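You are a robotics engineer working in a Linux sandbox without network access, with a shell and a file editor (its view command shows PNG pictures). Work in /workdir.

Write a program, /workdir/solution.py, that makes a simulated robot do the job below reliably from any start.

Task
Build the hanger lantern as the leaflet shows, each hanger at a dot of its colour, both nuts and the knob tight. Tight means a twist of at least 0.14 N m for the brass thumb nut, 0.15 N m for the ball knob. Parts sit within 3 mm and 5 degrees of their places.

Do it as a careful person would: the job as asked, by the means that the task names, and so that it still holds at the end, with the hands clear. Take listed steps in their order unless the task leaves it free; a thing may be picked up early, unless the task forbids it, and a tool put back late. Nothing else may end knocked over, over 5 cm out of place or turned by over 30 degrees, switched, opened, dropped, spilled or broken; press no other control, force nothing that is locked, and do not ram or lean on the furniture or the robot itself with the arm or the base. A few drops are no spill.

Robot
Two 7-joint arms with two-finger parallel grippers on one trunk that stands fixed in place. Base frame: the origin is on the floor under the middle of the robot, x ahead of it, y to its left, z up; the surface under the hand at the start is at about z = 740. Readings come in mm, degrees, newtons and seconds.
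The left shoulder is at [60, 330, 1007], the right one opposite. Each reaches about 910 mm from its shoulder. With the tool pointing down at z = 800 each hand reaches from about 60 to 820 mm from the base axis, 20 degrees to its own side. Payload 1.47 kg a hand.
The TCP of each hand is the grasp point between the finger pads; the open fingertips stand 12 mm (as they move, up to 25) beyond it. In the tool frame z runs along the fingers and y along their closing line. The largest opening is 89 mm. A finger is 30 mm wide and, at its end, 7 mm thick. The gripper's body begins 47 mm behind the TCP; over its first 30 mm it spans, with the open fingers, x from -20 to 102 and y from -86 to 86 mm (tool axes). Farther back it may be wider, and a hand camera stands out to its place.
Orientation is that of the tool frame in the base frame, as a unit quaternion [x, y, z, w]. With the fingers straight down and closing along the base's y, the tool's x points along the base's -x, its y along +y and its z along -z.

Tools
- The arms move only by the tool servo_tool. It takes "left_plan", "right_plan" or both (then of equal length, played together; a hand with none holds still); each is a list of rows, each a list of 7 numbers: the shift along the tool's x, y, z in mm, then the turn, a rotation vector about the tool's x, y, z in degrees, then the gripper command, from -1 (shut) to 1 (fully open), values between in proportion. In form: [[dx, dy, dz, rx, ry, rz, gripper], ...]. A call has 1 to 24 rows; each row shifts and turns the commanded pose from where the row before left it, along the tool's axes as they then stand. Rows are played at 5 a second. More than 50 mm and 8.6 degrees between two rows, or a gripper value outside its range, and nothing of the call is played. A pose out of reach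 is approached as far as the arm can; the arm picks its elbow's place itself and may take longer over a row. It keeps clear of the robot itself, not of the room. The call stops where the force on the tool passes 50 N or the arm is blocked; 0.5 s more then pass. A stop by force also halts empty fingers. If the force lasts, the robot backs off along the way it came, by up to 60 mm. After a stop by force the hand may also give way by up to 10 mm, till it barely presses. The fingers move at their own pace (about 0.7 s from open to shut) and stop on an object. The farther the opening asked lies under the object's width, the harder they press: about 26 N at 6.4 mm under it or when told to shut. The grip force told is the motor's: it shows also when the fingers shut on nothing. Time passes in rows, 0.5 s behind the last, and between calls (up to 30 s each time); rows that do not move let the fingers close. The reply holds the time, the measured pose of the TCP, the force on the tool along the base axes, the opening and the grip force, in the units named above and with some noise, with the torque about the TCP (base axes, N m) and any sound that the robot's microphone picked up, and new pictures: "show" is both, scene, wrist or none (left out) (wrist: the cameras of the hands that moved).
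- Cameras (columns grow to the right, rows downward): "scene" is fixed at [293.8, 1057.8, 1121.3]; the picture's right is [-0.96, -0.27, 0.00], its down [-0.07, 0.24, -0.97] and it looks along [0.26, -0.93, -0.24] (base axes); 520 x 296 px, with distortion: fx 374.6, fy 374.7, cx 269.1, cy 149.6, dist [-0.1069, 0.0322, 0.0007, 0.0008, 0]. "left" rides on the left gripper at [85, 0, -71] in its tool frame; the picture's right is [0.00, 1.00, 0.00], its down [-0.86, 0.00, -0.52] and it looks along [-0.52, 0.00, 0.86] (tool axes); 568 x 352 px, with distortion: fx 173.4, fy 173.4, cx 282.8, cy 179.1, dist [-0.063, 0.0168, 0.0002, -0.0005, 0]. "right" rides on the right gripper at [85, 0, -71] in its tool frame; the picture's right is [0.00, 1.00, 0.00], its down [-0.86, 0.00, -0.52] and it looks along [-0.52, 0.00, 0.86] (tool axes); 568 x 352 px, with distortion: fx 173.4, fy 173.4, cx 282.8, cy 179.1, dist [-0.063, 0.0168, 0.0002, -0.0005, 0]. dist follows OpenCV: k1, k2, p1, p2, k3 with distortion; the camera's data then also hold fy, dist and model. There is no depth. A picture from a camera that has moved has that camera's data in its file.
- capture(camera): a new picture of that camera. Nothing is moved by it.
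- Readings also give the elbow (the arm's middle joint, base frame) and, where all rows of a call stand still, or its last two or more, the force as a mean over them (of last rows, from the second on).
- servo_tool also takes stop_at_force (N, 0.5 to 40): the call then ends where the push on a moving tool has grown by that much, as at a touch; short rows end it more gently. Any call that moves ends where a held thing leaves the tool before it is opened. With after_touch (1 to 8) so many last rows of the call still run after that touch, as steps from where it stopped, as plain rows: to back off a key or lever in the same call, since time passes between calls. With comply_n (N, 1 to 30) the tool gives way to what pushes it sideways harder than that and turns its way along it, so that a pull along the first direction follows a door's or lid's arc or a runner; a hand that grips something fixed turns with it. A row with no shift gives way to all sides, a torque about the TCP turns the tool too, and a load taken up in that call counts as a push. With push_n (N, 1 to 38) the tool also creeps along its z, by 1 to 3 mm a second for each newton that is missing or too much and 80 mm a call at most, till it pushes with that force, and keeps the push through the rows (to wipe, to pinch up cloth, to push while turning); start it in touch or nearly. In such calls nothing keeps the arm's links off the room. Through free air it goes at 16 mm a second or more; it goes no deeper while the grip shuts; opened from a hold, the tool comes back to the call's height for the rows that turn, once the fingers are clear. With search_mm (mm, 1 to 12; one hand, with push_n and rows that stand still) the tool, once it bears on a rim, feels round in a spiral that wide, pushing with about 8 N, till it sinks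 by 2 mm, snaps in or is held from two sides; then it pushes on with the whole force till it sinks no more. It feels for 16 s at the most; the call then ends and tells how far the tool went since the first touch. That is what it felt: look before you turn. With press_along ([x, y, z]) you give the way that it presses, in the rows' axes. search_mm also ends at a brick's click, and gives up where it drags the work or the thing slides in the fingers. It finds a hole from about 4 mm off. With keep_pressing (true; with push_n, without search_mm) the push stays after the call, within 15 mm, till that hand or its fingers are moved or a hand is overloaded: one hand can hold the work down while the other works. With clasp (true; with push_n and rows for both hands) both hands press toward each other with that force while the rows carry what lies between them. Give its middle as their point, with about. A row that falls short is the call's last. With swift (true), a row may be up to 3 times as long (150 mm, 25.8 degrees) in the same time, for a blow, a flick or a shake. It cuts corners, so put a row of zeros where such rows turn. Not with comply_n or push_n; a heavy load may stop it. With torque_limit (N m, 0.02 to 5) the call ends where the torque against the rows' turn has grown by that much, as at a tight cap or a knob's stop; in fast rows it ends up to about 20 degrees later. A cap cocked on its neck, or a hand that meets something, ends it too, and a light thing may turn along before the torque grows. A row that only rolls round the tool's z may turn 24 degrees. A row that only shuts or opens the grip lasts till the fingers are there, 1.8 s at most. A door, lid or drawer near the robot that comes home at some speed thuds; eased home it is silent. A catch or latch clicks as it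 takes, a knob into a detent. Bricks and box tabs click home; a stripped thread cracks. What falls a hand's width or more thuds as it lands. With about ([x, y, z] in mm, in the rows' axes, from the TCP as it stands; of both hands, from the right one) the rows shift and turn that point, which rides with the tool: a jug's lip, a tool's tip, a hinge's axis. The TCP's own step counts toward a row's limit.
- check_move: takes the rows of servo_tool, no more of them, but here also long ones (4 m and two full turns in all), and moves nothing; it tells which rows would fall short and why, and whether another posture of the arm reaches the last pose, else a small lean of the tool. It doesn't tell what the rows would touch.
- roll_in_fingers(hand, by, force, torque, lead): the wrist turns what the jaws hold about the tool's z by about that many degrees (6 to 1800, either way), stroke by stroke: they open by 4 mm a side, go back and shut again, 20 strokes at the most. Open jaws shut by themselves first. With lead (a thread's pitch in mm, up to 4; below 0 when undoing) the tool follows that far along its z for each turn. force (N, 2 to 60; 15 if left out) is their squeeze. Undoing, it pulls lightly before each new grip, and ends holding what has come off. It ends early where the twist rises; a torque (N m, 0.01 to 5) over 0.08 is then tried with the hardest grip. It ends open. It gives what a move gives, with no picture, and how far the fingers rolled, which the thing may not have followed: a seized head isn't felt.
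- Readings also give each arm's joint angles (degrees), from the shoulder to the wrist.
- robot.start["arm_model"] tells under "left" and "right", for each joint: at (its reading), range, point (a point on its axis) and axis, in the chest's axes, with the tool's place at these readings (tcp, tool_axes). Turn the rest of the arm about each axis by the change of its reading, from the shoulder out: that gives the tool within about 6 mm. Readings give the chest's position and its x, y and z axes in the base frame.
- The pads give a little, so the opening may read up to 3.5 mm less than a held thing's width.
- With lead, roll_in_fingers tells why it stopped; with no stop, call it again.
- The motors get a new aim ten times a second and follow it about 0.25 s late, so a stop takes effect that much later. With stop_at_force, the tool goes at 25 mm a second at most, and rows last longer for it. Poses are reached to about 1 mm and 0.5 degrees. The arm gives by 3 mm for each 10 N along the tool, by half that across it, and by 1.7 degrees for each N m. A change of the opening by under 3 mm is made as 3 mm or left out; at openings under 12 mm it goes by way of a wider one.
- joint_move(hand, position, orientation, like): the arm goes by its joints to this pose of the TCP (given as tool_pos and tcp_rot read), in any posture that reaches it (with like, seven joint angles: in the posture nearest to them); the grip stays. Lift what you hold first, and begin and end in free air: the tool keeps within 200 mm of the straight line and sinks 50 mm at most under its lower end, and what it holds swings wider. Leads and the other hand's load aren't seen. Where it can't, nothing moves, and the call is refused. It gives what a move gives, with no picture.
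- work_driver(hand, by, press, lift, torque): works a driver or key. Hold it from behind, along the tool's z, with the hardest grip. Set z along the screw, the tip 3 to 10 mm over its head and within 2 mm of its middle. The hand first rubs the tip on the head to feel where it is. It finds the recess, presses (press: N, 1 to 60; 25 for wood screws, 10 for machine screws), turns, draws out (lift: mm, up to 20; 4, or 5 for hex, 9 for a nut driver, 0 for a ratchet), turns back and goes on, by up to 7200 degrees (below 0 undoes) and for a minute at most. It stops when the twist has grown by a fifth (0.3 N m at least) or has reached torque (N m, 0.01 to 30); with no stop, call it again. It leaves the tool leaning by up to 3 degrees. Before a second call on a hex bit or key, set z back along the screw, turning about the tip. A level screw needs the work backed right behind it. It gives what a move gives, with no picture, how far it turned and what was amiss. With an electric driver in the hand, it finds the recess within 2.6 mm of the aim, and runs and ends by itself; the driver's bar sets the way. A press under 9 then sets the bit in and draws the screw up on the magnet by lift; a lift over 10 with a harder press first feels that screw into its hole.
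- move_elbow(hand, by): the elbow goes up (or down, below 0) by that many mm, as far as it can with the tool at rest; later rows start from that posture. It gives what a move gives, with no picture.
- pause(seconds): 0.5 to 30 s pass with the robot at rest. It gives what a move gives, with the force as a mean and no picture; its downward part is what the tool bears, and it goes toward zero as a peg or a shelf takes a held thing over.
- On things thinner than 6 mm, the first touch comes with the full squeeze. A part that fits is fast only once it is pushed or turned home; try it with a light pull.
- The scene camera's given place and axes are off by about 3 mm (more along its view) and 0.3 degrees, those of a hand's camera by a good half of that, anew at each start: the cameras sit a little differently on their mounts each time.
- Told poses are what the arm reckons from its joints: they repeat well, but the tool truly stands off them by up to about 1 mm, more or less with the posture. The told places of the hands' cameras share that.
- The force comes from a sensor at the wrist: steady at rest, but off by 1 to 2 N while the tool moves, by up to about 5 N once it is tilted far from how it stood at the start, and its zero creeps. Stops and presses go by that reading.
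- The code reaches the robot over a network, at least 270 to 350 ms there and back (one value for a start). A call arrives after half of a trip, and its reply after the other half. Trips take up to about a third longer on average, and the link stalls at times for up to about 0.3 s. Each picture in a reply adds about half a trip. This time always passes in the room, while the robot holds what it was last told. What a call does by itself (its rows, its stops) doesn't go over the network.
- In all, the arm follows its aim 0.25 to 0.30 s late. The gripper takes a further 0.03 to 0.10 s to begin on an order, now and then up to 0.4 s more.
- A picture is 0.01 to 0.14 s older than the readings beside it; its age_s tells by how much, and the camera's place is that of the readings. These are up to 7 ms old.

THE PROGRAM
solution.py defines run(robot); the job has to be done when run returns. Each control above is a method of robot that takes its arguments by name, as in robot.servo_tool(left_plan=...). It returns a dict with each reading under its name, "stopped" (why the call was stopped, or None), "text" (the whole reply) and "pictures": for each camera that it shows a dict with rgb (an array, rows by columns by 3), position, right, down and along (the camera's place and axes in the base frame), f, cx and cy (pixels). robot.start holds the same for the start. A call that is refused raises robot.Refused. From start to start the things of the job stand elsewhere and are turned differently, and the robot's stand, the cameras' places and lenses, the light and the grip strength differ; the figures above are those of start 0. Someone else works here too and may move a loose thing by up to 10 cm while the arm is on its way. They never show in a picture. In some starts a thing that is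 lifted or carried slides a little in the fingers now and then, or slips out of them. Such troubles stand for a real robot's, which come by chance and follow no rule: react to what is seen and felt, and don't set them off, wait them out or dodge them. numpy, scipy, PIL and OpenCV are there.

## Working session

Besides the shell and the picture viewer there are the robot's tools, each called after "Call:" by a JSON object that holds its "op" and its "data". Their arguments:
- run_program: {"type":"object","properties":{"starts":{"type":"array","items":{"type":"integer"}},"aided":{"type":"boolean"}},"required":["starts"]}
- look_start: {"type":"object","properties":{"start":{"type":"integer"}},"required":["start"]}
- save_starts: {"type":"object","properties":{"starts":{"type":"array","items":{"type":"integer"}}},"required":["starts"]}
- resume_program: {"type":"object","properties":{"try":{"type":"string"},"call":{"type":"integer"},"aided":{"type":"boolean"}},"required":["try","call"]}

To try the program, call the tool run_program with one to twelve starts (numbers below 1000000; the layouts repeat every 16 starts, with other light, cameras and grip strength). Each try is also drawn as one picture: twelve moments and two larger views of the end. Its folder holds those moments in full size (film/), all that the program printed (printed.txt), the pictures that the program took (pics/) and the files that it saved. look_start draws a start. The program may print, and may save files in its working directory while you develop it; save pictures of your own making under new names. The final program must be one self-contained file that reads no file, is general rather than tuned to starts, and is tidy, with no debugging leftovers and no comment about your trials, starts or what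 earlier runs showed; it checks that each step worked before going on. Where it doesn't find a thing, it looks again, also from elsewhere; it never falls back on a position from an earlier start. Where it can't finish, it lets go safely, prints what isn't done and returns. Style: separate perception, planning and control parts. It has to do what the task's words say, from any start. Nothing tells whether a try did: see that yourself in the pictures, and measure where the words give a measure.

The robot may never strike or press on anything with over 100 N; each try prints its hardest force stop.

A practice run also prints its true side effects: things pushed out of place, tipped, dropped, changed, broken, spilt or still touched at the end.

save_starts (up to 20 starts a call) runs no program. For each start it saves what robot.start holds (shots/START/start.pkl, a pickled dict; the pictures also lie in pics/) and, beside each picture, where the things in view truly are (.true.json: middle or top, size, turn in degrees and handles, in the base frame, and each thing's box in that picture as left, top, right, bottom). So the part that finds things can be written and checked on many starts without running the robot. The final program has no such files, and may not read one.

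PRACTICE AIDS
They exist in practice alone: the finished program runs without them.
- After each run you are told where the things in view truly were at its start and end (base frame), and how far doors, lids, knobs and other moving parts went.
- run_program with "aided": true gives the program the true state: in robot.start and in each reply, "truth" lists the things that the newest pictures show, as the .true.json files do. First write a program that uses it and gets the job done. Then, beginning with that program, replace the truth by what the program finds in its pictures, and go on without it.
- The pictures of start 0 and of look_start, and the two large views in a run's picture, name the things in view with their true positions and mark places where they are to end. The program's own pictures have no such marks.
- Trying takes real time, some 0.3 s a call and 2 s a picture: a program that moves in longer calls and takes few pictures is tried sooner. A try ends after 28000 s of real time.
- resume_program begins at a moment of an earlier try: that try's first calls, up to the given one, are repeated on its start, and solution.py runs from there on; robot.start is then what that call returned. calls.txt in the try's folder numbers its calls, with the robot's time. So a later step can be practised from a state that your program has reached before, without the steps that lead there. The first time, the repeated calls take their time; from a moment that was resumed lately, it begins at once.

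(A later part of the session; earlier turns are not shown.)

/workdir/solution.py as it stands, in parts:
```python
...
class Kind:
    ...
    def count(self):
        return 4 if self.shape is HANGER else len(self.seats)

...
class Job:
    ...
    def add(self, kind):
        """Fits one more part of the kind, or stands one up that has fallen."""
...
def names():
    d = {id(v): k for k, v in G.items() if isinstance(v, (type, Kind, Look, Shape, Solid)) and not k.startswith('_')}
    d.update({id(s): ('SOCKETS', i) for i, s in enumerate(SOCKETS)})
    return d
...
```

```bash
cd /workdir && grep -h "heard" runs/030_start*/log.txt | sed 's/TEXT [0-9]*//' | sort | uniq -c | sort -rn | head; sed -n 772,800p runs/030_start50/log.txt | grep -v truth | cut -c1-150; echo; sed -n 985,1030p runs/030_start50/log.txt | grep -v "truth" | cut -c1-150; grep -c SLID runs/030_start*/log.txt
```

```text
      1    heard: thud stopped in row 22 (right hand): the held thing left the tool; the commanded pose is now the measured one
   #422 908s look right off [-0.3 -0.2 -0.3]
     measure yellow hanger [ 464.5 -280.1  752.6] y0.2 t0.8 d [ 2.1  0.  -0.7] like 0.49
   #423 910s play1 r p[ 468.6 -295.3 1048.8] e[-0.2 -0.4  0.2] F[-0.2  0.2 -0.7] Tz-0.01 gap30.8
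   #424 913s play8 r p[ 468.4 -281.4 1010.9] e[ 0.1 -0.1 -0.1] F[-0.2  0.3 -0.6] Tz-0.02 gap30.8
   #425 914s play1 r p[ 468.1 -280.9 1011.1] e[-0.2  0.4  0.1] F[ 0.1  0.4 -0.5] Tz-0.01 gap16.1
  TEXT 426 stopped in row 4 (right hand): the held thing left the tool; the commanded pose is now the measured one
   #427 918s play3 r p[ 470.6 -281.2 1043.8] e[ 0.3 -0.   0.1] F[-0.4  0.1 -0.7] Tz-0.03 gap20.0
   #428 919s play5 r p[ 470.8 -295.2 1081.8] e[-0.1 -0.4  0.5] F[-0.5  0.4 -1. ] Tz-0.02 gap20.0
Trying again, as the yellow hanger slipped out of the fingers.
== #428 919s add yellow hanger
 - #428 919s inspect yellow hanger [ 464.8 -280.7  748.6] y0.2 t0.0 True
   #429 921s play1 r p[ 470.8 -295.1 1081.5] e[-0.1 -0.3  0.2] F[-0.2  0.4 -0.7] Tz-0.01 gap30.8
   #430 923s jm r p[ 409.5 -202.3 1124.1] e[-0.7  0.1  0.1] F[-0.3  0.5 -0.9] Tz-0.01 gap30.8 q [30, -23, 0, 116, -16, 85, -108]
   #431 923s look right off [-1.  -0.  -0.1]
   #432 926s jm r p[ 552.6 -202.2 1124.4] e[0.  0.2 0.4] F[-0.3  0.4 -0.5] Tz0.02 gap30.8 q [21, 23, -3, 59, -8, 111, -24]
   #433 926s look right off [-0.   0.1 -0.3]
  SEARCH yellow 1 2 [ 481.4 -280.6  748.6] 30 0.2s 
      0.47 [ 462.2 -279.5  754.6] y-0.6 t1.9
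 - #433 926s turn_lantern -45 5
  PLAN right az89 l19 c9 [-5, -12, 0, 117, 19, 78, -98] 0.8s
 - #433 926s take yellow hanger
   #434 930s jm r p[ 470.2 -289.1 1051.1] e[ 0.1 -0.1  0.4] F[-0.2  0.3 -1. ] Tz0.00 gap30.8 q [-4, -12, 0, 117, 19, 79, -98]
   #435 930s look right off [-0.3 -0.3  0.3]
     measure yellow hanger [ 463.4 -280.2  754. ] y-0.3 t1.7 d [ 1.2 -0.6 -0.5] like 0.50

     measure teal hanger [ 604.2 -335.4  752.5] y0.1 t0.9 d [ 1.4 -0.1 -0.8] like 0.51
   #537 1134s play1 r p[ 608.7 -350.1 1048.4] e[ 0.  -0.1 -0.1] F[-0.1  0.1 -0.6] Tz-0.01 gap30.8
   #538 1137s play8 r p[ 608.1 -336.1 1010.6] e[-0.1  0.3 -0.3] F[ 0.1  0.3 -0.6] Tz0.00 gap30.8
   #539 1138s play1 r p[ 608.1 -336.2 1010.8] e[-0.1  0.2 -0.1] F[ 0.1  0.1 -0.4] Tz0.00 gap16.1
   #540 1140s play4 r p[ 607.7 -336.8 1048.6] e[-0.5 -0.4 -0.4] F[-0.1  0.1 -1.3] Tz-0.02 gap16.1
   #541 1140s look right off [-0.8 -1.  -0.7]
     SLID
     hold [-88.3   0.4 254.7] d [-1.2  0.4 11.5] rot [-0.2  0.4  0.4] sup 0.52 world [ 603.3 -335.   778.8] y-0.5 t0.9
 - #541 1140s bring
  PLAN right az90 l20 c7 [-9, 16, 0, 84, 20, 84, -102] 0.3s
   #542 1143s play1 r p[ 607.7 -336.6 1048.5] e[-0.5 -0.2 -0.5] F[ 0.   0.1 -1.4] Tz-0.02 gap16.1
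  TEXT 543 heard: thud stopped in row 22 (right hand): the held thing left the tool; the commanded pose is now the measured one
   #544 1150s play3 r p[ 573.9  -81.1 1053.6] e[ 0.1 -0.5  0.3] F[ 0.1  0.3 -1.1] Tz-0.02 gap20.0
   #545 1152s play5 r p[ 560.4  -79.3 1090.8] e[-0.4  0.2 -0.3] F[ 0.1  0.  -0.7] Tz-0.01 gap20.0
Trying again, as the teal hanger slipped out of the fingers.
== #545 1152s add teal hanger
 - #545 1152s inspect teal hanger [574.1 -78.3 748.6] y-95.4 t0.0 True
   #546 1153s play1 r p[ 560.6  -79.4 1090.8] e[-0.2  0.1 -0.3] F[ 0.2  0.1 -1. ] Tz-0.02 gap30.8
   #547 1156s jm r p[ 535.9 -210.6 1116.7] e[0.2 0.7 0.3] F[ 0.   0.1 -0.9] Tz0.00 gap30.8 q [5, -10, 1, 109, 20, 67, 54]
   #548 1156s look right off [-0.1  0.7  0.3]
   #549 1162s jm r p[ 460.8 -123.  1119.6] e[ 0.1  0.5 -0.1] F[ 0.2  0.1 -0.9] Tz0.00 gap30.8 q [28, -21, 0, 120, 0, 61, -126]
   #550 1162s look right off [-0.1  0.1 -0.2]
  SEARCH teal 1 2 [572.5 -94.9 748.6] 30 0.0s
  FALLEN 2 1.2s 0.59 [ 789.9 -268.7  753.5] y-139.3 t90.5 mid [ 680.1 -198.2  757.7]
 - #550 1162s inspect teal hanger [626.7 -79.3 751.4] y-139.3 t89.5 True
   #551 1167s jm r p[659.3 -68.7 997.1] e[ 0.3 -0.4 -0.5] F[ 0.1  0.4 -1.3] Tz-0.03 gap30.8 q [32, 38, -1, 62, -23, 81, -18]
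   #552 1167s look right off [-0.1 -0.1 -0.2]
   #553 1171s jm r p[ 595.7  -96.2 1056.5] e[ 0.6  0.5 -0.6] F[ 0.   0.2 -1.1] Tz-0.01 gap30.8 q [33, 21, 0, 78, -24, 82, -18]
   #554 1174s jm r p[ 512.1 -213.3 1103.7] e[ 0.3  0.  -0.4] F[ 0.3  0.  -0.8] Tz-0.01 gap30.8 q [14, -18, -1, 119, 6, 59, -143]
   #555 1174s look right off [ 0.1 -0.2 -0.7]
  SEARCH teal 1 2 [ 695.8 -184.7  748.6] 30 0.0s
  FALLEN 2 1.5s 0.64 [ 791.6 -267.4  753.8] y-138.8 t90.4 mid [ 681.1 -198.   754.4]
  PLAN right az-49 l0 c12 [14, 50, 0, 69, 0, 62, 63] 7.8s
 - #555 1174s take teal hanger
   #556 1185s play1 r p[ 512.2 -213.2 1103.4] e[ 0.4  0.1 -0.7] F[ 0.3  0.  -1.1] Tz0.00 gap22.1
   #557 1191s jm r p[ 712.2 -170.   816.3] e[-0.4  0.4  1.2] F[ 0.3  0.1 -0.3] Tz-0.02 gap22.1 q [14, 50, -1, 69, 1, 62, 62]
runs/030_start50/log.txt:3
runs/030_start53/log.txt:0
runs/030_start54/log.txt:0
runs/030_start61/log.txt:0
```

```bash
cd /workdir && cat exp/drops.py; for s in 50 54 61 53; do echo -n "$s: "; grep "HEIGHT\|^== " runs/030_start$s/log.txt | awk '/^==/{if($4=="add")printf " |%s", substr($5,1,3)} /HEIGHT/{printf " %s", $2}'; echo; done; grep -B3 -A4 REFUSED runs/030_start53/log.txt | cut -c1-170
```

```text
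# ---- experiment: drop parts on purpose, to practise the recovery
class S: last=None; n=0; script=[(YELLOWS,1),(YELLOWS,4),(TEALS,3),(TEALS,6),(NUTS,150),(NUTS,230),(KNOBS,100),(NUTS,80),(KNOBS,200),(CANDLES,30),(SLEEVES,60)]
Job.TRIES=200
Job.present_dot=lambda job,kind: min(SOCKETS,key=lambda s:abs(wrap(s.yaw+job.bench.lantern.yaw-job.bench.site.yaw-job.STATION)))
def drop(job,hand,seat,trail):
    kind,spec=S.script.pop(0);S.last=kind;S.n=0;piece=hand.piece
    print('DROP',kind.name,spec)
    if kind in HANGER_KINDS:
        _,plan=first_plan((hand,hand.planner.placing(piece,hand.aim@hand.hold,hand.hold,seat,hand.posture,m)) for m in (1.2,-3))
        hand.travel(plan);hand.go(*plan.way[1:spec+1]) ;goal=plan.way[spec+1] if spec<6 else hand.aim
    else:
        hand.go(hand.aim+spec*Z);goal=(hand.aim+25*unit(flat(job.bench.site@[-60,120,0]-hand.aim.p))).turned(rot(hand.aim.R[:,1],8),hand.aim.p)
    st=hand.aim;hand.play([(st.toward(goal,s*min(1,40/max(1,np.linalg.norm(goal.p-st.p)))*(0.25 if kind in HANGER_KINDS else 1)),kind.width+8) for s in (.3,.6,1)])
    hand.fingers(0.0)
    print('NOT DROPPED')
Job.bring=drop
def adv(job):
    save(job,f'ck_{RB.n}.pkl')
    if not job.surveyed: return job.survey()
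    if S.last:
        S.n+=1;kind=S.last
        if S.n>5:
            print('GIVE UP',kind.name);S.script=[x for x in S.script if x[0] is not kind];S.last=None;return
        try: piece=job.scout.locate(kind)
        except Trouble: S.n+=3;raise
        if piece.fallen: return job.add(kind)
        print('RECOVERED',kind.name,at(),ps(piece.pose));S.last=None
    if not S.script: raise KeyboardInterrupt
    S.m=getattr(S,'m',0)+1;n=len(S.script)
    try: job.add(S.script[0][0])
    finally:
        if len(S.script)<n: S.m=0
        elif S.m>2: print('SKIP',S.script.pop(0)[0].name);S.m=0
Job.advance=adv
50:  |can -1.8 |sle -0.1 |bea 1.0 |bea 0.6 |dis -0.7 |nut 11.0 6.2 |nut 11.2 6.3 |yel -0.6 |yel -0.2 |yel -0.8 |yel |yel -1.2 |tea -0.6 |tea -1.3 |tea |tea -2.2 |tea 5.1 |tea -1.3 |tea -0.8 |lid -0.1 |kno 8.4 6.9
54:  |can -2.5 |sle 0.1 |bea -0.8 |bea 0.4 |dis -0.1 |nut 10.4 6.5 |nut 11.0 6.2 |yel -0.6 |yel -0.4 |yel -0.7 |yel -0.5 |tea 0.3 |tea -0.8 |tea 23.1 21.7 -0.2 |tea -0.5 |lid 0.8 |kno 10.8 6.0
61:  |can -2.0 |sle 0.4 |bea 0.7 |bea -0.1 |dis -0.3 |nut 11.9 6.1 |nut 11.7 6.1 |yel -0.5 |yel -0.5 |yel -0.1 |yel -0.0 |tea 0.2 |tea -0.8 |tea -0.4 |tea -1.1 |lid 0.4 |kno 10.6 8.8 6.7
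53:  |can -2.1 |sle 0.1 |bea |bea 0.0 |bea -0.2 |dis -0.7 |nut 11.3 6.5 |nut 10.8 6.6 |yel -0.8 |yel -0.7 |yel -0.5 |yel -0.2 |tea 23.7 -0.7 |tea -0.6 |tea -0.6 |tea 22.5 -0.9 |lid 0.2 |kno 8.1 8.3 9.8 6.0
       truth wooden bead [359.0, 284.0, 788.0] 91.0 90 [775.0, 800.0]
 - #125 283s bring
  PLAN left az-75 l73 c8 [1, 4, 0, 126, 87, 67, -127] 0.3s
  REFUSED joint_move it found no way there; nothing moved
   #126 287s jm l p[440.3 180.3 891.3] e[0.2 0.  0.2] F[ 0.  -0.1 -1. ] Tz0.00 gap20.3 q [6, -1, -2, 136, 44, 59, -58]
   #127 290s jm l p[ 561.1  121.  1058.5] e[0.2 0.1 0.5] F[-0.8  0.7 -1.5] Tz0.06 gap20.3 q [6, 0, -4, 125, 85, 67, -122]
   #127 290s jm l p[ 561.1  121.  1058.5] e[0.2 0.1 0.5] F[-0.8  0.7 -1.5] Tz0.06 gap20.3 q [6, 0, -4, 125, 85, 67, -122]
   #128 291s jm l p[ 561.1  121.  1018.6] e[0.2 0.1 0.6] F[-1.   0.6 -1.4] Tz0.10 gap20.3 q [6, 4, -4, 126, 88, 67, -127]
```

```bash
cd /workdir && cat src/10_geometry.py src/20_solids.py src/40_kin.py
```

```text
"""Builds the hanger lantern: candle, sleeve, beads, disc, nuts, hangers, lid and knob.

Lengths are in mm, angles in degrees, forces in N, all in the robot's base frame unless said otherwise.
"""
import copy
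import heapq
from contextlib import suppress
from dataclasses import dataclass, field, replace
from functools import partial
from itertools import chain, islice, product
from operator import itemgetter

import cv2
import numpy as np
from scipy.ndimage import gaussian_filter1d, maximum_filter
from scipy.optimize import least_squares
from scipy.spatial.transform import Rotation


class Trouble(Exception):
    """A step did not go as it should."""


class Slipped(Trouble):
    """A held part has left the fingers."""


class OutOfReach(Trouble):
    """An arm could not follow a line to its end."""


# ======================================================================================================
# Geometry
# ======================================================================================================

X, Y, Z = np.eye(3)
first = itemgetter(0)


def rot(axis, degrees):
    return Rotation.from_rotvec(np.asarray(axis, float) * np.radians(degrees)).as_matrix()


def rotvec(matrix):
    return Rotation.from_matrix(matrix).as_rotvec(degrees=True)


def heading(azimuth):
    return np.array([np.cos(np.radians(azimuth)), np.sin(np.radians(azimuth)), 0.0])


def azimuth_of(vector):
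    return float(np.degrees(np.arctan2(vector[1], vector[0])))


def wrap(angle, period=360.0):
    return (angle + period / 2) % period - period / 2


def unit(vectors):
    return vectors / (np.linalg.norm(vectors, axis=-1, keepdims=True) + 1e-12)


def flat(vector):
    return np.asarray(vector, float) * [1, 1, 0]


def pointing(axis):
    """The least turn that takes z to the axis."""
    return rot(unit(np.cross(Z, axis) + 1e-9 * X), np.degrees(np.arccos(np.clip(axis[2], -1, 1))))


def lean(azimuth, tilt):
    """Tool axes with the fingers down, tilted toward the azimuth, and the camera on that side."""
    return rot(Z, azimuth) @ rot(Y, -tilt) @ np.diag([1.0, -1.0, -1.0])


@dataclass(frozen=True, eq=False)
class Pose:
    p: np.ndarray
    R: np.ndarray = field(default_factory=lambda: np.eye(3))

    def __matmul__(self, other):
        if isinstance(other, Pose):
            return Pose(self.p + self.R @ other.p, self.R @ other.R)
        return np.asarray(other, float) @ self.R.T + self.p

    def __add__(self, shift):
        return Pose(self.p + shift, self.R)

    def __sub__(self, shift):
        return Pose(self.p - shift, self.R)

    @property
    def inv(self):
        return Pose(-self.R.T @ self.p, self.R.T)

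    @property
    def yaw(self):
        return azimuth_of(self.R[:, 0])

    @property
    def tilt(self):
        return float(np.degrees(np.arccos(np.clip(self.R[2, 2], -1, 1))))

    def turned(self, matrix, about):
        return Pose(about + matrix @ (self.p - about), matrix @ self.R)

    def toward(self, other, share):
        turn = rotvec(self.R.T @ other.R)
        return Pose(self.p + share * (other.p - self.p), self.R @ rot(turn, share))


def upright(position, yaw=0.0):
    return Pose(np.asarray(position, float), rot(Z, yaw))



@dataclass(frozen=True, eq=False)
class Solid:
    """A box, or a cylinder along z, given by its middle and half its size."""

    pose: Pose
    half: np.ndarray
    round: bool = False

    @property
    def top(self):
        return self.pose.p[2] + self.half[2]

    def at(self, pose):
        return replace(self, pose=pose @ self.pose)

    def overhang(self, point):
        """How far the point is outside the ground plan of this upright solid."""
        return replace(self, half=self.half + 1e4 * Z).distance(point)

    def distance(self, points):
        local = np.abs(self.pose.inv @ points)
        if self.round:
            local[..., 0], local[..., 1] = np.hypot(local[..., 0], local[..., 1]), -1e3
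        over = local - self.half
        return np.linalg.norm(np.maximum(over, 0), axis=-1) + np.minimum(over.max(-1), 0)

    def hides(self, eye, points, grown):
        """Whether the solid, grown by so much, stands between the eye and each of the points."""
        origin, half = self.pose.inv @ eye, self.half + grown
        ray = (points - eye) @ self.pose.R + 1e-9
        low, high = np.sort([(-half - origin) / ray, (half - origin) / ray], axis=0)
        enter, leave = np.maximum(low.max(-1), 0), np.minimum(high.min(-1), 1)
        if self.round:
            square = (ray[..., :2] ** 2).sum(-1)
            nearest = -(ray[..., :2] @ origin[:2]) / square
            chord = np.sqrt(np.maximum(nearest ** 2 - (origin[:2] @ origin[:2] - half[0] ** 2) / square, 0))
            enter, leave = np.maximum(enter, nearest - chord), np.minimum(leave, nearest + chord)
        return enter < leave

    def skin(self, step):
        """Points on the surface, no farther apart than the step."""
        grid = np.stack(np.meshgrid(*[np.linspace(-1, 1, int(np.ceil(2 * h / step)) + 1) for h in self.half]), -1)
        grid = grid[np.abs(grid).max(-1) == 1]
        if self.round:
            grid[:, :2] = unit(grid[:, :2]) * np.abs(grid[:, :2]).max(-1, keepdims=True)
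        return self.pose @ (grid * self.half)


def box(xs, ys, zs):
    low, high = np.sort([xs, ys, zs], axis=1).T
    return Solid(Pose((low + high) / 2), (high - low) / 2)


def drum(radius, low, high, at=(0, 0)):
    return Solid(upright([*at, (low + high) / 2]), np.array([radius, radius, (high - low) / 2]), True)


def ring(radius, z, at=(0, 0), step=4.0):
    """Edge marks round a level circle. A mark is a point and the edge's direction there."""
    angles = np.linspace(0, 2 * np.pi, int(np.clip(2 * np.pi * radius / step, 10, 64)), endpoint=False)
    out = np.stack([np.cos(angles), np.sin(angles), 0 * angles], -1)
    return np.stack([radius * out + [*at, z], np.cross(Z, out)], 1)


def lines(*corners, step=4.0):
    """Edge marks along straight lines from corner to corner."""
    marks = []
    for a, b in zip(np.array(corners[:-1], float), np.array(corners[1:], float)):
        count = int(np.clip(np.linalg.norm(b - a) / step, 1, 10))
        marks += [(a + (b - a) * (i + 1) / (count + 1), unit(b - a)) for i in range(count)]
    return np.array(marks)


def carried(marks, pose):
    return np.stack([pose @ marks[:, 0], marks[:, 1] @ pose.R.T], 1)


@dataclass(frozen=True, eq=False)
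class Shape:
    """What a thing looks like and the room it takes, in its own frame.

    Sharp edges are listed. The flanks of posts, the rims of balls (radius, height, from and to which height) and
    the mouths of a bore (radius, height, facing up or down) follow from where the eye is.
    """

    edges: tuple = ()
    posts: tuple = ()
    balls: tuple = ()
    mouths: tuple = ()
    bulk: tuple = ()

    @property
    def solids(self):
        return [*self.posts, *self.bulk]

    @property
    def middle(self):
        return max(self.solids, key=lambda solid: solid.half[0]).pose.p

    def outline(self, eye):
        """The edge marks that the thing itself doesn't hide from the eye."""
        marks = list(self.edges)
        for post in self.posts:
            away = flat(eye - post.pose.p)
            share = post.half[0] / (np.linalg.norm(away) + 1e-9)
            for side in (-1, 1) if share < 0.7 else ():
                flank = post.pose.p + post.half[0] * heading(azimuth_of(away) + side * np.degrees(np.arccos(share)))
                marks.append(lines(flank - post.half[2] * Z, flank + post.half[2] * Z))
        for radius, z, (low, high) in self.balls:
            toward = unit(eye - z * Z)
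            share = radius / np.linalg.norm(eye - z * Z)
            facing = Pose(z * Z + share * radius * toward, pointing(toward))
            rim = carried(ring(radius * np.sqrt(1 - share ** 2), 0, step=2.5), facing)
            marks.append(rim[(rim[:, 0, 2] > low) & (rim[:, 0, 2] < high)])
        marks += [ring(radius, z, step=1.5) for radius, z, way in self.mouths if way * unit(eye - z * Z)[2] > 0.25]
        marks = np.concatenate(marks)
        return marks[~hidden(eye, marks[:, 0], self.solids, -0.4)]


def lowest(solids, pose):
    """The height of the solids' lowest point when they are carried to the pose."""
    return min(solid.at(pose).skin(4)[:, 2].min() for solid in solids)


def hidden(eye, points, solids, grown):
    return np.any([np.zeros(points.shape[:-1], bool)] + [solid.hides(eye, points, grown) for solid in solids], 0)


# ======================================================================================================
# Planning
# ======================================================================================================

class Kinematics:
    """One arm's joints. All methods take any number of leading axes."""

    STRAIGHT, FOLDED, GIRTH = 23.0, 162.0, 60.0
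    SEEDS = np.array([[0, 10, 0, 100, *wrist] for wrist in
                      ((0, 60, 0), (-90, 60, 110), (90, 60, -110), (0, -50, 0), (60, -70, -40), (-60, -70, 40))], float)

    def __init__(self, start, side):
        model = start["arm_model"][side]
        chest = Pose(np.array(start["chest position"], float), np.array(start["chest axes"], float).T)
        self.zero = np.array(model["at"], float)
        self.limits = np.array(model["range"], float)
        self.points = chest @ model["point"]
        self.axes = unit(np.array(model["axis"]) @ chest.R.T)
        self.tool = chest @ Pose(np.array(model["tcp"], float), np.array(model["tool_axes"], float).T)
        self.cross = np.cross(np.eye(3), self.axes[:, None])
        self.shoulder = self.points[0]

    def forward(self, q):
        """Tool position and axes, and a point on each joint's axis with its direction."""
        angles = np.radians(q - self.zero)[..., None, None]
        turns = np.eye(3) + np.sin(angles) * self.cross + (1 - np.cos(angles)) * (self.cross @ self.cross)
        turn, shift = np.broadcast_to(np.eye(3), q.shape[:-1] + (3, 3)), np.zeros(3)
        points, axes = [], []
        for joint in range(7):
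            points.append(turn @ self.points[joint] + shift)
            axes.append(turn @ self.axes[joint])
            turn = turn @ turns[..., joint, :, :]
            shift = points[-1] - turn @ self.points[joint]
        return turn @ self.tool.p + shift, turn @ self.tool.R, np.stack(points, -2), np.stack(axes, -2)

    def pose(self, q):
        return Pose(*self.forward(np.asarray(q, float))[:2])

    def inverse(self, position, axes, seed, rounds=30):
        """Joint angles near the seed, with its upper-arm roll, and whether they reach the pose."""
        q = np.array(seed, float)
        for _ in range(rounds):
            at, facing, points, joints = self.forward(q)
            twist = rotvec((axes @ facing.swapaxes(-1, -2)).reshape(-1, 3, 3)).reshape(at.shape)
            error = np.concatenate([position - at, 200 * np.radians(twist)], -1)
            jacobian = np.concatenate([np.cross(joints, at[..., None, :] - points), 200 * joints], -1)
            jacobian[..., 2, :] = 0
            normal = jacobian.swapaxes(-1, -2) @ jacobian + 9 * np.eye(6)
            step = np.degrees(jacobian @ np.linalg.solve(normal, error[..., None]))[..., 0]
            q += step * np.minimum(1, 25 / (np.abs(step).max(-1, keepdims=True) + 1e-9))
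            q[..., 3] = np.maximum(q[..., 3], self.STRAIGHT + 1)
        q[..., [4, 6]] = wrap(q[..., [4, 6]])
        return q, np.linalg.norm(error, axis=-1) < 0.5

    def postures(self, position, axes):
        """Elbow-up joint angles for each of the wrist's ways of reaching the poses."""
        seeds = np.broadcast_to(self.SEEDS, position.shape[:-1] + self.SEEDS.shape).copy()
        wrist = position - 247 * axes[..., 2] - self.shoulder
        seeds[..., 0] = self.axes[0, 2] * np.degrees(np.arctan2(wrist[..., 1], wrist[..., 0]))[..., None]
        return self.inverse(position[..., None, :], axes[..., None, :, :], seeds)

    def room(self, q):
        """How far the joints are from their ends, a stretched or folded elbow and a straight wrist."""
        ends = np.minimum(q - self.limits[:, 0], self.limits[:, 1] - q).min(-1)
        return np.minimum.reduce([ends, q[..., 3] - self.STRAIGHT, self.FOLDED - q[..., 3], np.abs(q[..., 5]) + 5])

    def links(self, q):
        """The middles of balls that cover the arm from the shoulder to the flange."""
        _, facing, points, axes = self.forward(q)
        shoulder, top, elbow, wrist, flange = (points[..., joint, :] for joint in (1, 2, 3, 4, 6))
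        corner = wrist + axes[..., 4, :] * ((elbow - wrist) * axes[..., 4, :]).sum(-1, keepdims=True)
        forearm = [corner + share * (wrist - corner) for share in np.linspace(0, 1, 7)]
        return np.stack([(shoulder + top) / 2, top, elbow, elbow - 65 * axes[..., 3, :], *forearm,
                         flange - 55 * facing[..., 2]], -2)
```

```bash
cd /workdir && cat src/30_vision.py; cat ed.py; ./b.sh final; awk 'length>120' solution.py | wc -l; python -m pyflakes solution.py 2>&1 | head; python - <<'E'
import ast,re
src=open('solution.py').read();t=ast.parse(src);names=set()
for n in ast.walk(t):
    if isinstance(n,(ast.FunctionDef,ast.ClassDef)): names.add(n.name)
    if isinstance(n,ast.Name) and isinstance(n.ctx,ast.Store): names.add(n.id)
    if isinstance(n,ast.Attribute) and isinstance(n.ctx,ast.Store): names.add(n.attr)
    if isinstance(n,ast.alias): names.add(n.asname or n.name)
print([n for n in names if len(re.findall(r'\b'+re.escape(n)+r'\b',src))<2])
E
```

```text
# ======================================================================================================
# Perception
# ======================================================================================================

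@dataclass(frozen=True, eq=False)
class Lens:
    """How a camera truly sits against its told place."""

    seat: Pose = upright(0 * Z)


def camera_pose(picture):
    left, _, right = np.linalg.svd(np.array([picture[axis] for axis in ("right", "down", "along")], float).T)
    return Pose(np.array(picture["position"], float), left @ right)


def sample(image, pixels):
    pixels = pixels.astype(np.float32)
    return cv2.remap(image, pixels[..., 0], pixels[..., 1], cv2.INTER_LINEAR)


class View:
    """A hand camera's picture, with the tool's pose and the fingers' opening at that moment."""

    def __init__(self, picture, lens, mount, gap):
        self.picture, self.lens, self.gap = picture, lens, gap
        self.told = camera_pose(picture)
        self.tool = self.told @ mount.inv
        self.rgb = np.asarray(picture["rgb"], np.float32)[..., :3]
        self.light = 255 * (self.rgb / 255) ** 2.2
        self.grain = self._grain()
        self.free = self.clear_of([solid.at(self.tool) for solid in gripper(gap)[:9]])

    @property
    def pose(self):
        return self.told @ self.lens.seat

    def through(self, lens):
        view = copy.copy(self)
        view.lens = lens
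        return view

    def project(self, points):
        local = self.pose.inv @ points
        x, y = np.moveaxis(np.clip(local[..., :2] / np.maximum(local[..., 2:], 1e-3), -3, 3), -1, 0)
        k1, k2, p1, p2, k3 = self.picture["dist"]
        r2 = x * x + y * y
        gain = 1 + r2 * (k1 + r2 * (k2 + r2 * k3))
        u = x * gain + 2 * p1 * x * y + p2 * (r2 + 2 * x * x)
        v = y * gain + 2 * p2 * x * y + p1 * (r2 + 2 * y * y)
        return np.stack([self.picture["f"] * u + self.picture["cx"], self.picture["fy"] * v + self.picture["cy"]], -1)

    def _grain(self):
        """The direction of the edge at each pixel, as a doubled angle, with a length of 1 where it is sharp."""
        level = cv2.GaussianBlur(200 * np.log(self.rgb + 40), (0, 0), 0.6)
        du, dv = (cv2.Scharr(level, cv2.CV_32F, *order, scale=1 / 32) for order in ((1, 0), (0, 1)))
        uu, vv, uv = (du * du).sum(-1), (dv * dv).sum(-1), (du * dv).sum(-1)
        angle = np.arctan2(2 * uv, uu - vv) / 2
        pixels, aside = np.dstack(np.indices(uu.shape)[::-1]), 2.5 * np.dstack([np.cos(angle), np.sin(angle)])
        shading = np.minimum(sample(uu + vv, pixels + aside), sample(uu + vv, pixels - aside))
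        return np.dstack([uu - vv, 2 * uv]) / (uu + vv + 4 * shading + 7.0 ** 2)[..., None]

    def clear_of(self, solids):
        """1 where the picture shows none of the solids, nor its own border."""
        clear = np.zeros(self.rgb.shape[:2], np.float32)
        clear[4:-4, 4:-4] = 1
        for solid in solids:
            points = solid.skin(20)
            points = points[(self.pose.inv @ points)[:, 2] > 15]
            if len(points):
                cv2.fillConvexPoly(clear, cv2.convexHull(self.project(points).round().astype(np.int32)), 0)
        return clear

    def unhidden(self, marks, others):
        solids = [solid.at(self.tool) for solid in gripper(self.gap)[:9]]
        inside = np.abs(self.project(marks[:, 0]) / self.rgb.shape[1::-1] - 0.5).max(-1) < 0.485
        return inside & ~hidden(self.pose.p, marks[:, 0], solids, 1.2) & ~hidden(self.pose.p, marks[:, 0], others, 0.3)

    def across(self, points, directions):
        """Where edge marks fall in the picture, and the unit vectors across them."""
        pixels = self.project(points)
        return pixels, unit(self.project(points + 0.1 * directions) - pixels)[..., ::-1] * [1, -1]

    def agreement(self, pixels, normals, grain):
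        doubled = np.stack([normals[..., 0] ** 2 - normals[..., 1] ** 2, 2 * normals.prod(-1)], -1)
        return (sample(grain, pixels) * doubled).sum(-1)

    def blurred(self, blur):
        return cv2.GaussianBlur(self.grain, (0, 0), blur) * self.free[..., None]

    def snap(self, marks, reach):
        """The picture's edge nearest to each mark: its pixel, the direction across it, and how clear it is."""
        pixels, normals = self.across(marks[:, 0], marks[:, 1])
        steps = np.arange(-reach - 2, reach + 2.1, 0.25)
        line = pixels[:, None] + steps[:, None] * normals[:, None]
        profile = np.mean([sample(self.light, line + shift * normals[:, None, ::-1] * [1, -1])
                           for shift in (-0.7, 0, 0.7)], 0)
        slope = 4 * np.linalg.norm(gaussian_filter1d(profile, 2.4, axis=1, order=1), axis=-1)
        slope /= 2.2 * (profile.mean((1, 2))[:, None] / 255 + 0.01) ** 0.545
        peaks = np.sqrt(slope) * np.exp(-0.5 * (steps / reach) ** 2) * (np.abs(steps) <= reach)
        peaks *= (slope >= np.roll(slope, 1, 1)) & (slope >= np.roll(slope, -1, 1))
        rows, best = np.arange(len(marks)), np.clip(peaks.argmax(1), 1, len(steps) - 2)
        before, top, after = (slope[rows, best + i] for i in (-1, 0, 1))
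        offsets = steps[best] + 0.25 * np.clip((before - after) / (2 * (before - 2 * top + after) - 1e-9), -1, 1)
        found = pixels + offsets[:, None] * normals
        aligned = self.agreement(found[None], normals[None], self.grain)[0] > 0.1
        return found, normals, (peaks[rows, best] > 0) * aligned * np.clip((top - 2.5) / 8, 0, 1)

    def colours(self, points):
        if not len(points):
            return np.zeros((0, 3))
        pixels = self.project(points)[None]
        return sample(self.rgb, pixels)[0][sample(self.free, pixels)[0] > 0.99]


def visible(view, shape, pose, others=()):
    """The shape's edge marks, in its own frame, that the view can show."""
    marks = shape.outline(pose.inv @ view.pose.p)
    return marks if others is None else marks[view.unhidden(carried(marks, pose), others)]


def nudged(pose, change):
    """The pose shifted by the first three numbers and turned about its origin by the next three."""
    return Pose(pose.p + change[:3], rot(change[3:6], 1) @ pose.R)


def adjust(scene, doubt, reaches):
    """The numbers, each near zero within its doubt, that lay scene(numbers) best on the pictures' edges.

    A scene is a list of (view, shape, pose, solids in the way); None for the last leaves out the gripper too.
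    """
    doubt = np.asarray(doubt, float)
    scaled = np.zeros(len(doubt))
    for reach in reaches:
        matches = []
        for view, shape, pose, others in scene(scaled * doubt):
            marks = visible(view, shape, pose, others)
            matches.append((marks[:, 0], *view.snap(carried(marks, pose), reach)) if len(marks) else None)

        def misfit(trial):
            off = np.concatenate([np.zeros(0)] + [
                ((view.project(pose @ match[0]) - match[1]) * match[2]).sum(-1) * np.sqrt(match[3])
                for (view, _, pose, _), match in zip(scene(trial * doubt), matches) if match])
            soft = 0.2 * reach
            return np.r_[np.sign(off) * soft * np.sqrt(np.log1p((off / soft) ** 2)) / 0.4, trial]

        scaled = least_squares(misfit, scaled, max_nfev=12).x
    return scaled * doubt


def fit(views, shape, guess, doubt, others=(), reaches=(4, 3, 2, 1.5)):
    """The pose near the guess at which the shape lies on the pictures' edges."""
    return nudged(guess, adjust(lambda change: [(view, shape, nudged(guess, change), others) for view in views],
                                doubt, reaches))


def support(views, shape, pose, others=()):
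    """How much of the shape's outline the pictures show at this pose, from about 0 to 1."""
    total, count = 0.0, 12
    for view in views:
        marks = carried(visible(view, shape, pose, others), pose)
        if len(marks):
            total += view.agreement(*view.across(marks[None, :, 0], marks[None, :, 1]), view.grain).sum()
            count += len(marks)
    return total / count


def scan(views, shape, pose, span, step, blur, tile=24):
    """The places round the pose, on its level and best first, where the pictures show the shape's outline."""
    count = tile * np.ceil(2 * np.broadcast_to(span, 2) / (tile * step)).astype(int)
    shifts = step * np.stack(np.meshgrid(*[np.arange(n) - (n - 1) / 2 for n in count], [0], indexing="ij"), -1)[:, :, 0]
    total, weight = np.zeros((2, *count))
    for view in views:
        grain = view.blurred(blur)
        for i, j in np.ndindex(*count // tile):
            part = np.s_[i * tile:(i + 1) * tile, j * tile:(j + 1) * tile]
            middle = shifts[part].mean((0, 1))
            marks = carried(visible(view, shape, pose + middle, None), pose)
            marks = marks[np.unique(np.linspace(0, len(marks) - 1, 70).astype(int))]
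            normals = view.across(marks[:, 0] + middle, marks[:, 1])[1]
            pixels = view.project(marks[:, 0] + shifts[part].reshape(-1, 1, 3))
            total[part] += view.agreement(pixels, normals, grain).mean(-1).reshape(tile, tile)
            weight[part] += sample(view.free, pixels).mean(-1).reshape(tile, tile)
    score = total / (weight + 0.4)
    peaks = np.argwhere((score == maximum_filter(score, int(16 / step))) & (score > 0.05))
    return sorted([(score[i, j], pose + shifts[i, j]) for i, j in peaks], key=lambda peak: -peak[0])
def edit(p,*pairs):
    p='/workdir/'+p;s=open(p).read()
    for a,b in pairs:
        if isinstance(a,tuple):
            assert s.count(a[0])==1,(p,a,s.count(a[0]))
            i=s.index(a[0]);j=s.index(a[1],i) if a[1] else len(s);s=s[:i]+b+s[j:]
        else:
            assert s.count(a)==1,(p,a,s.count(a));s=s.replace(a,b)
    open(p,'w').write(s)
2250 solution.py
20
python3.13: No module named pyflakes
['__add__', '__matmul__', '__sub__', 'run']
```

```bash
cd /workdir && awk 'length>120{print FILENAME":"FNR": "$0}' src/*.py; head -5 src/20_solids.py | cat -A | head; tail -3 src/40_kin.py | cut -c1-40; python - <<'E'
import re
s=open('/workdir/solution.py').read()
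print([s[:m.start()].count('\n') for m in re.finditer(r'\n\n\n\n',s)])
print(re.findall(r'# ={10,}\n# (.*)',s))
E
```

```text
src/25_parts.py:64: HANGER_SPINE = np.concatenate([lines((0, 0, end), (0, 0, 28 + 0.776 * end), (68, 0, 125), step=14)[:, 0] for end in (0, 250)]
src/27_kinds.py:147:                        (20, 26, 14, 32), (58, 45, 70, 33, 22, 11, 0), (90,), (0,), aheads=(7, -3), clear=40, release=4.5,
src/32_find.py:140:             moved = pivots + np.einsum("nij,nj->ni", turn, places - pivots) + random.normal(size=(count, 3)) * spread[:, None]
src/32_find.py:145:     score, pose = max([(likeness(views, replace(look, spots=HANGER_SPINE), pose, others), pose) for pose in poses], key=first)
src/34_track.py:40:         return support([view], kind.shape, view.tool @ pose, others) - 0.03 * aside ** 2 - 0.0025 * abs(drop) / sag, pose
src/42_bench.py:144:                 if all(np.linalg.norm(piece.pose.p - slot.p) > 20 or piece.fallen for piece in self.loose(*HANGER_KINDS))]
src/50_plan.py:130:         gaps = np.hstack([self.gaps(part[:, best].reshape(-1, 7), bodies, solids).reshape(len(part), len(best), -1).min(0)
src/50_plan.py:140:         ends, end_gaps = self.arm.forward(np.array([start, goal]))[0], self.gaps(np.array([start, goal]), bodies, solids)
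src/50_plan.py:277:         """Ways to lay a held hanger, tilted as it was found, on a free part of the board. Their aim is its pose there."""
src/50_plan.py:290:         return self.rank(plans, near, kind.width + kind.release, but=[piece], load=kind.load(hold), laden=1, margin=margin)
src/50_plan.py:313:         """Ways for clockwise strokes on a nut or knob. Their aim is the grip, as it is once that is home, and the angle."""
src/50_plan.py:332:             plans.append(Plan([backed(tool, 36), tool, *turning, eased, backed(eased, 36), backed(eased, 64) + 30 * inward]))
src/60_hand.py:119:         self.play([(self.aim, self.opening)] * 8, push_n=force, keep_pressing=True, press_along=(-self.aim.R[2]).tolist())
src/70_job.py:9:     return [np.cos(np.radians(slope)) * heading(azimuth) - np.sin(np.radians(slope)) * Z for azimuth in range(0, 360, 45)]
src/70_job.py:31:             for _, plan in feasible([(hand, hand.planner.looks(ground, rays, farther * eye[2], hand.posture, hand.opening))]):
src/70_job.py:131:         for seen in self.note(views, kind, piece.heart, 30, piece.stray) or self.note(views, kind, piece.heart, 140, True):
src/70_job.py:142:                 piece = min(bench.loose(kind), key=lambda piece: np.linalg.norm(piece.pose.p - bench.site.p) - 1e4 * piece.stray)
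src/70_job.py:175:         doubt = (1.2, 1.2, 0.5, 0.01, 0.01, 0.01) if piece.kind.small else (1.5, 1.5, 1.0, *np.minimum(look.doubt[3:], 1.5))
src/70_job.py:307:         _, plan = first_plan((hand, hand.planner.placing(piece, hand.aim @ hand.hold, hand.hold, seat, hand.posture, margin))
src/70_job.py:455:         for tilt, angle, (hand, helper) in product((0, 4, 8, 12, 18), (240, 168, 120, 96, 72), (self.hands, self.hands[::-1])):
$
$
@dataclass(frozen=True, eq=False)$
class Solid:$
    """A box, or a cylinder along z, given by its middle and half its size."""$
        forearm = [corner + share * (wri
        return np.stack([(shoulder + top
                         flange - 55 * f
[114]
['Geometry', "The kit and the gripper. A part's origin is the middle of its underside.", 'Perception', 'Planning', 'Control', 'The job']
```

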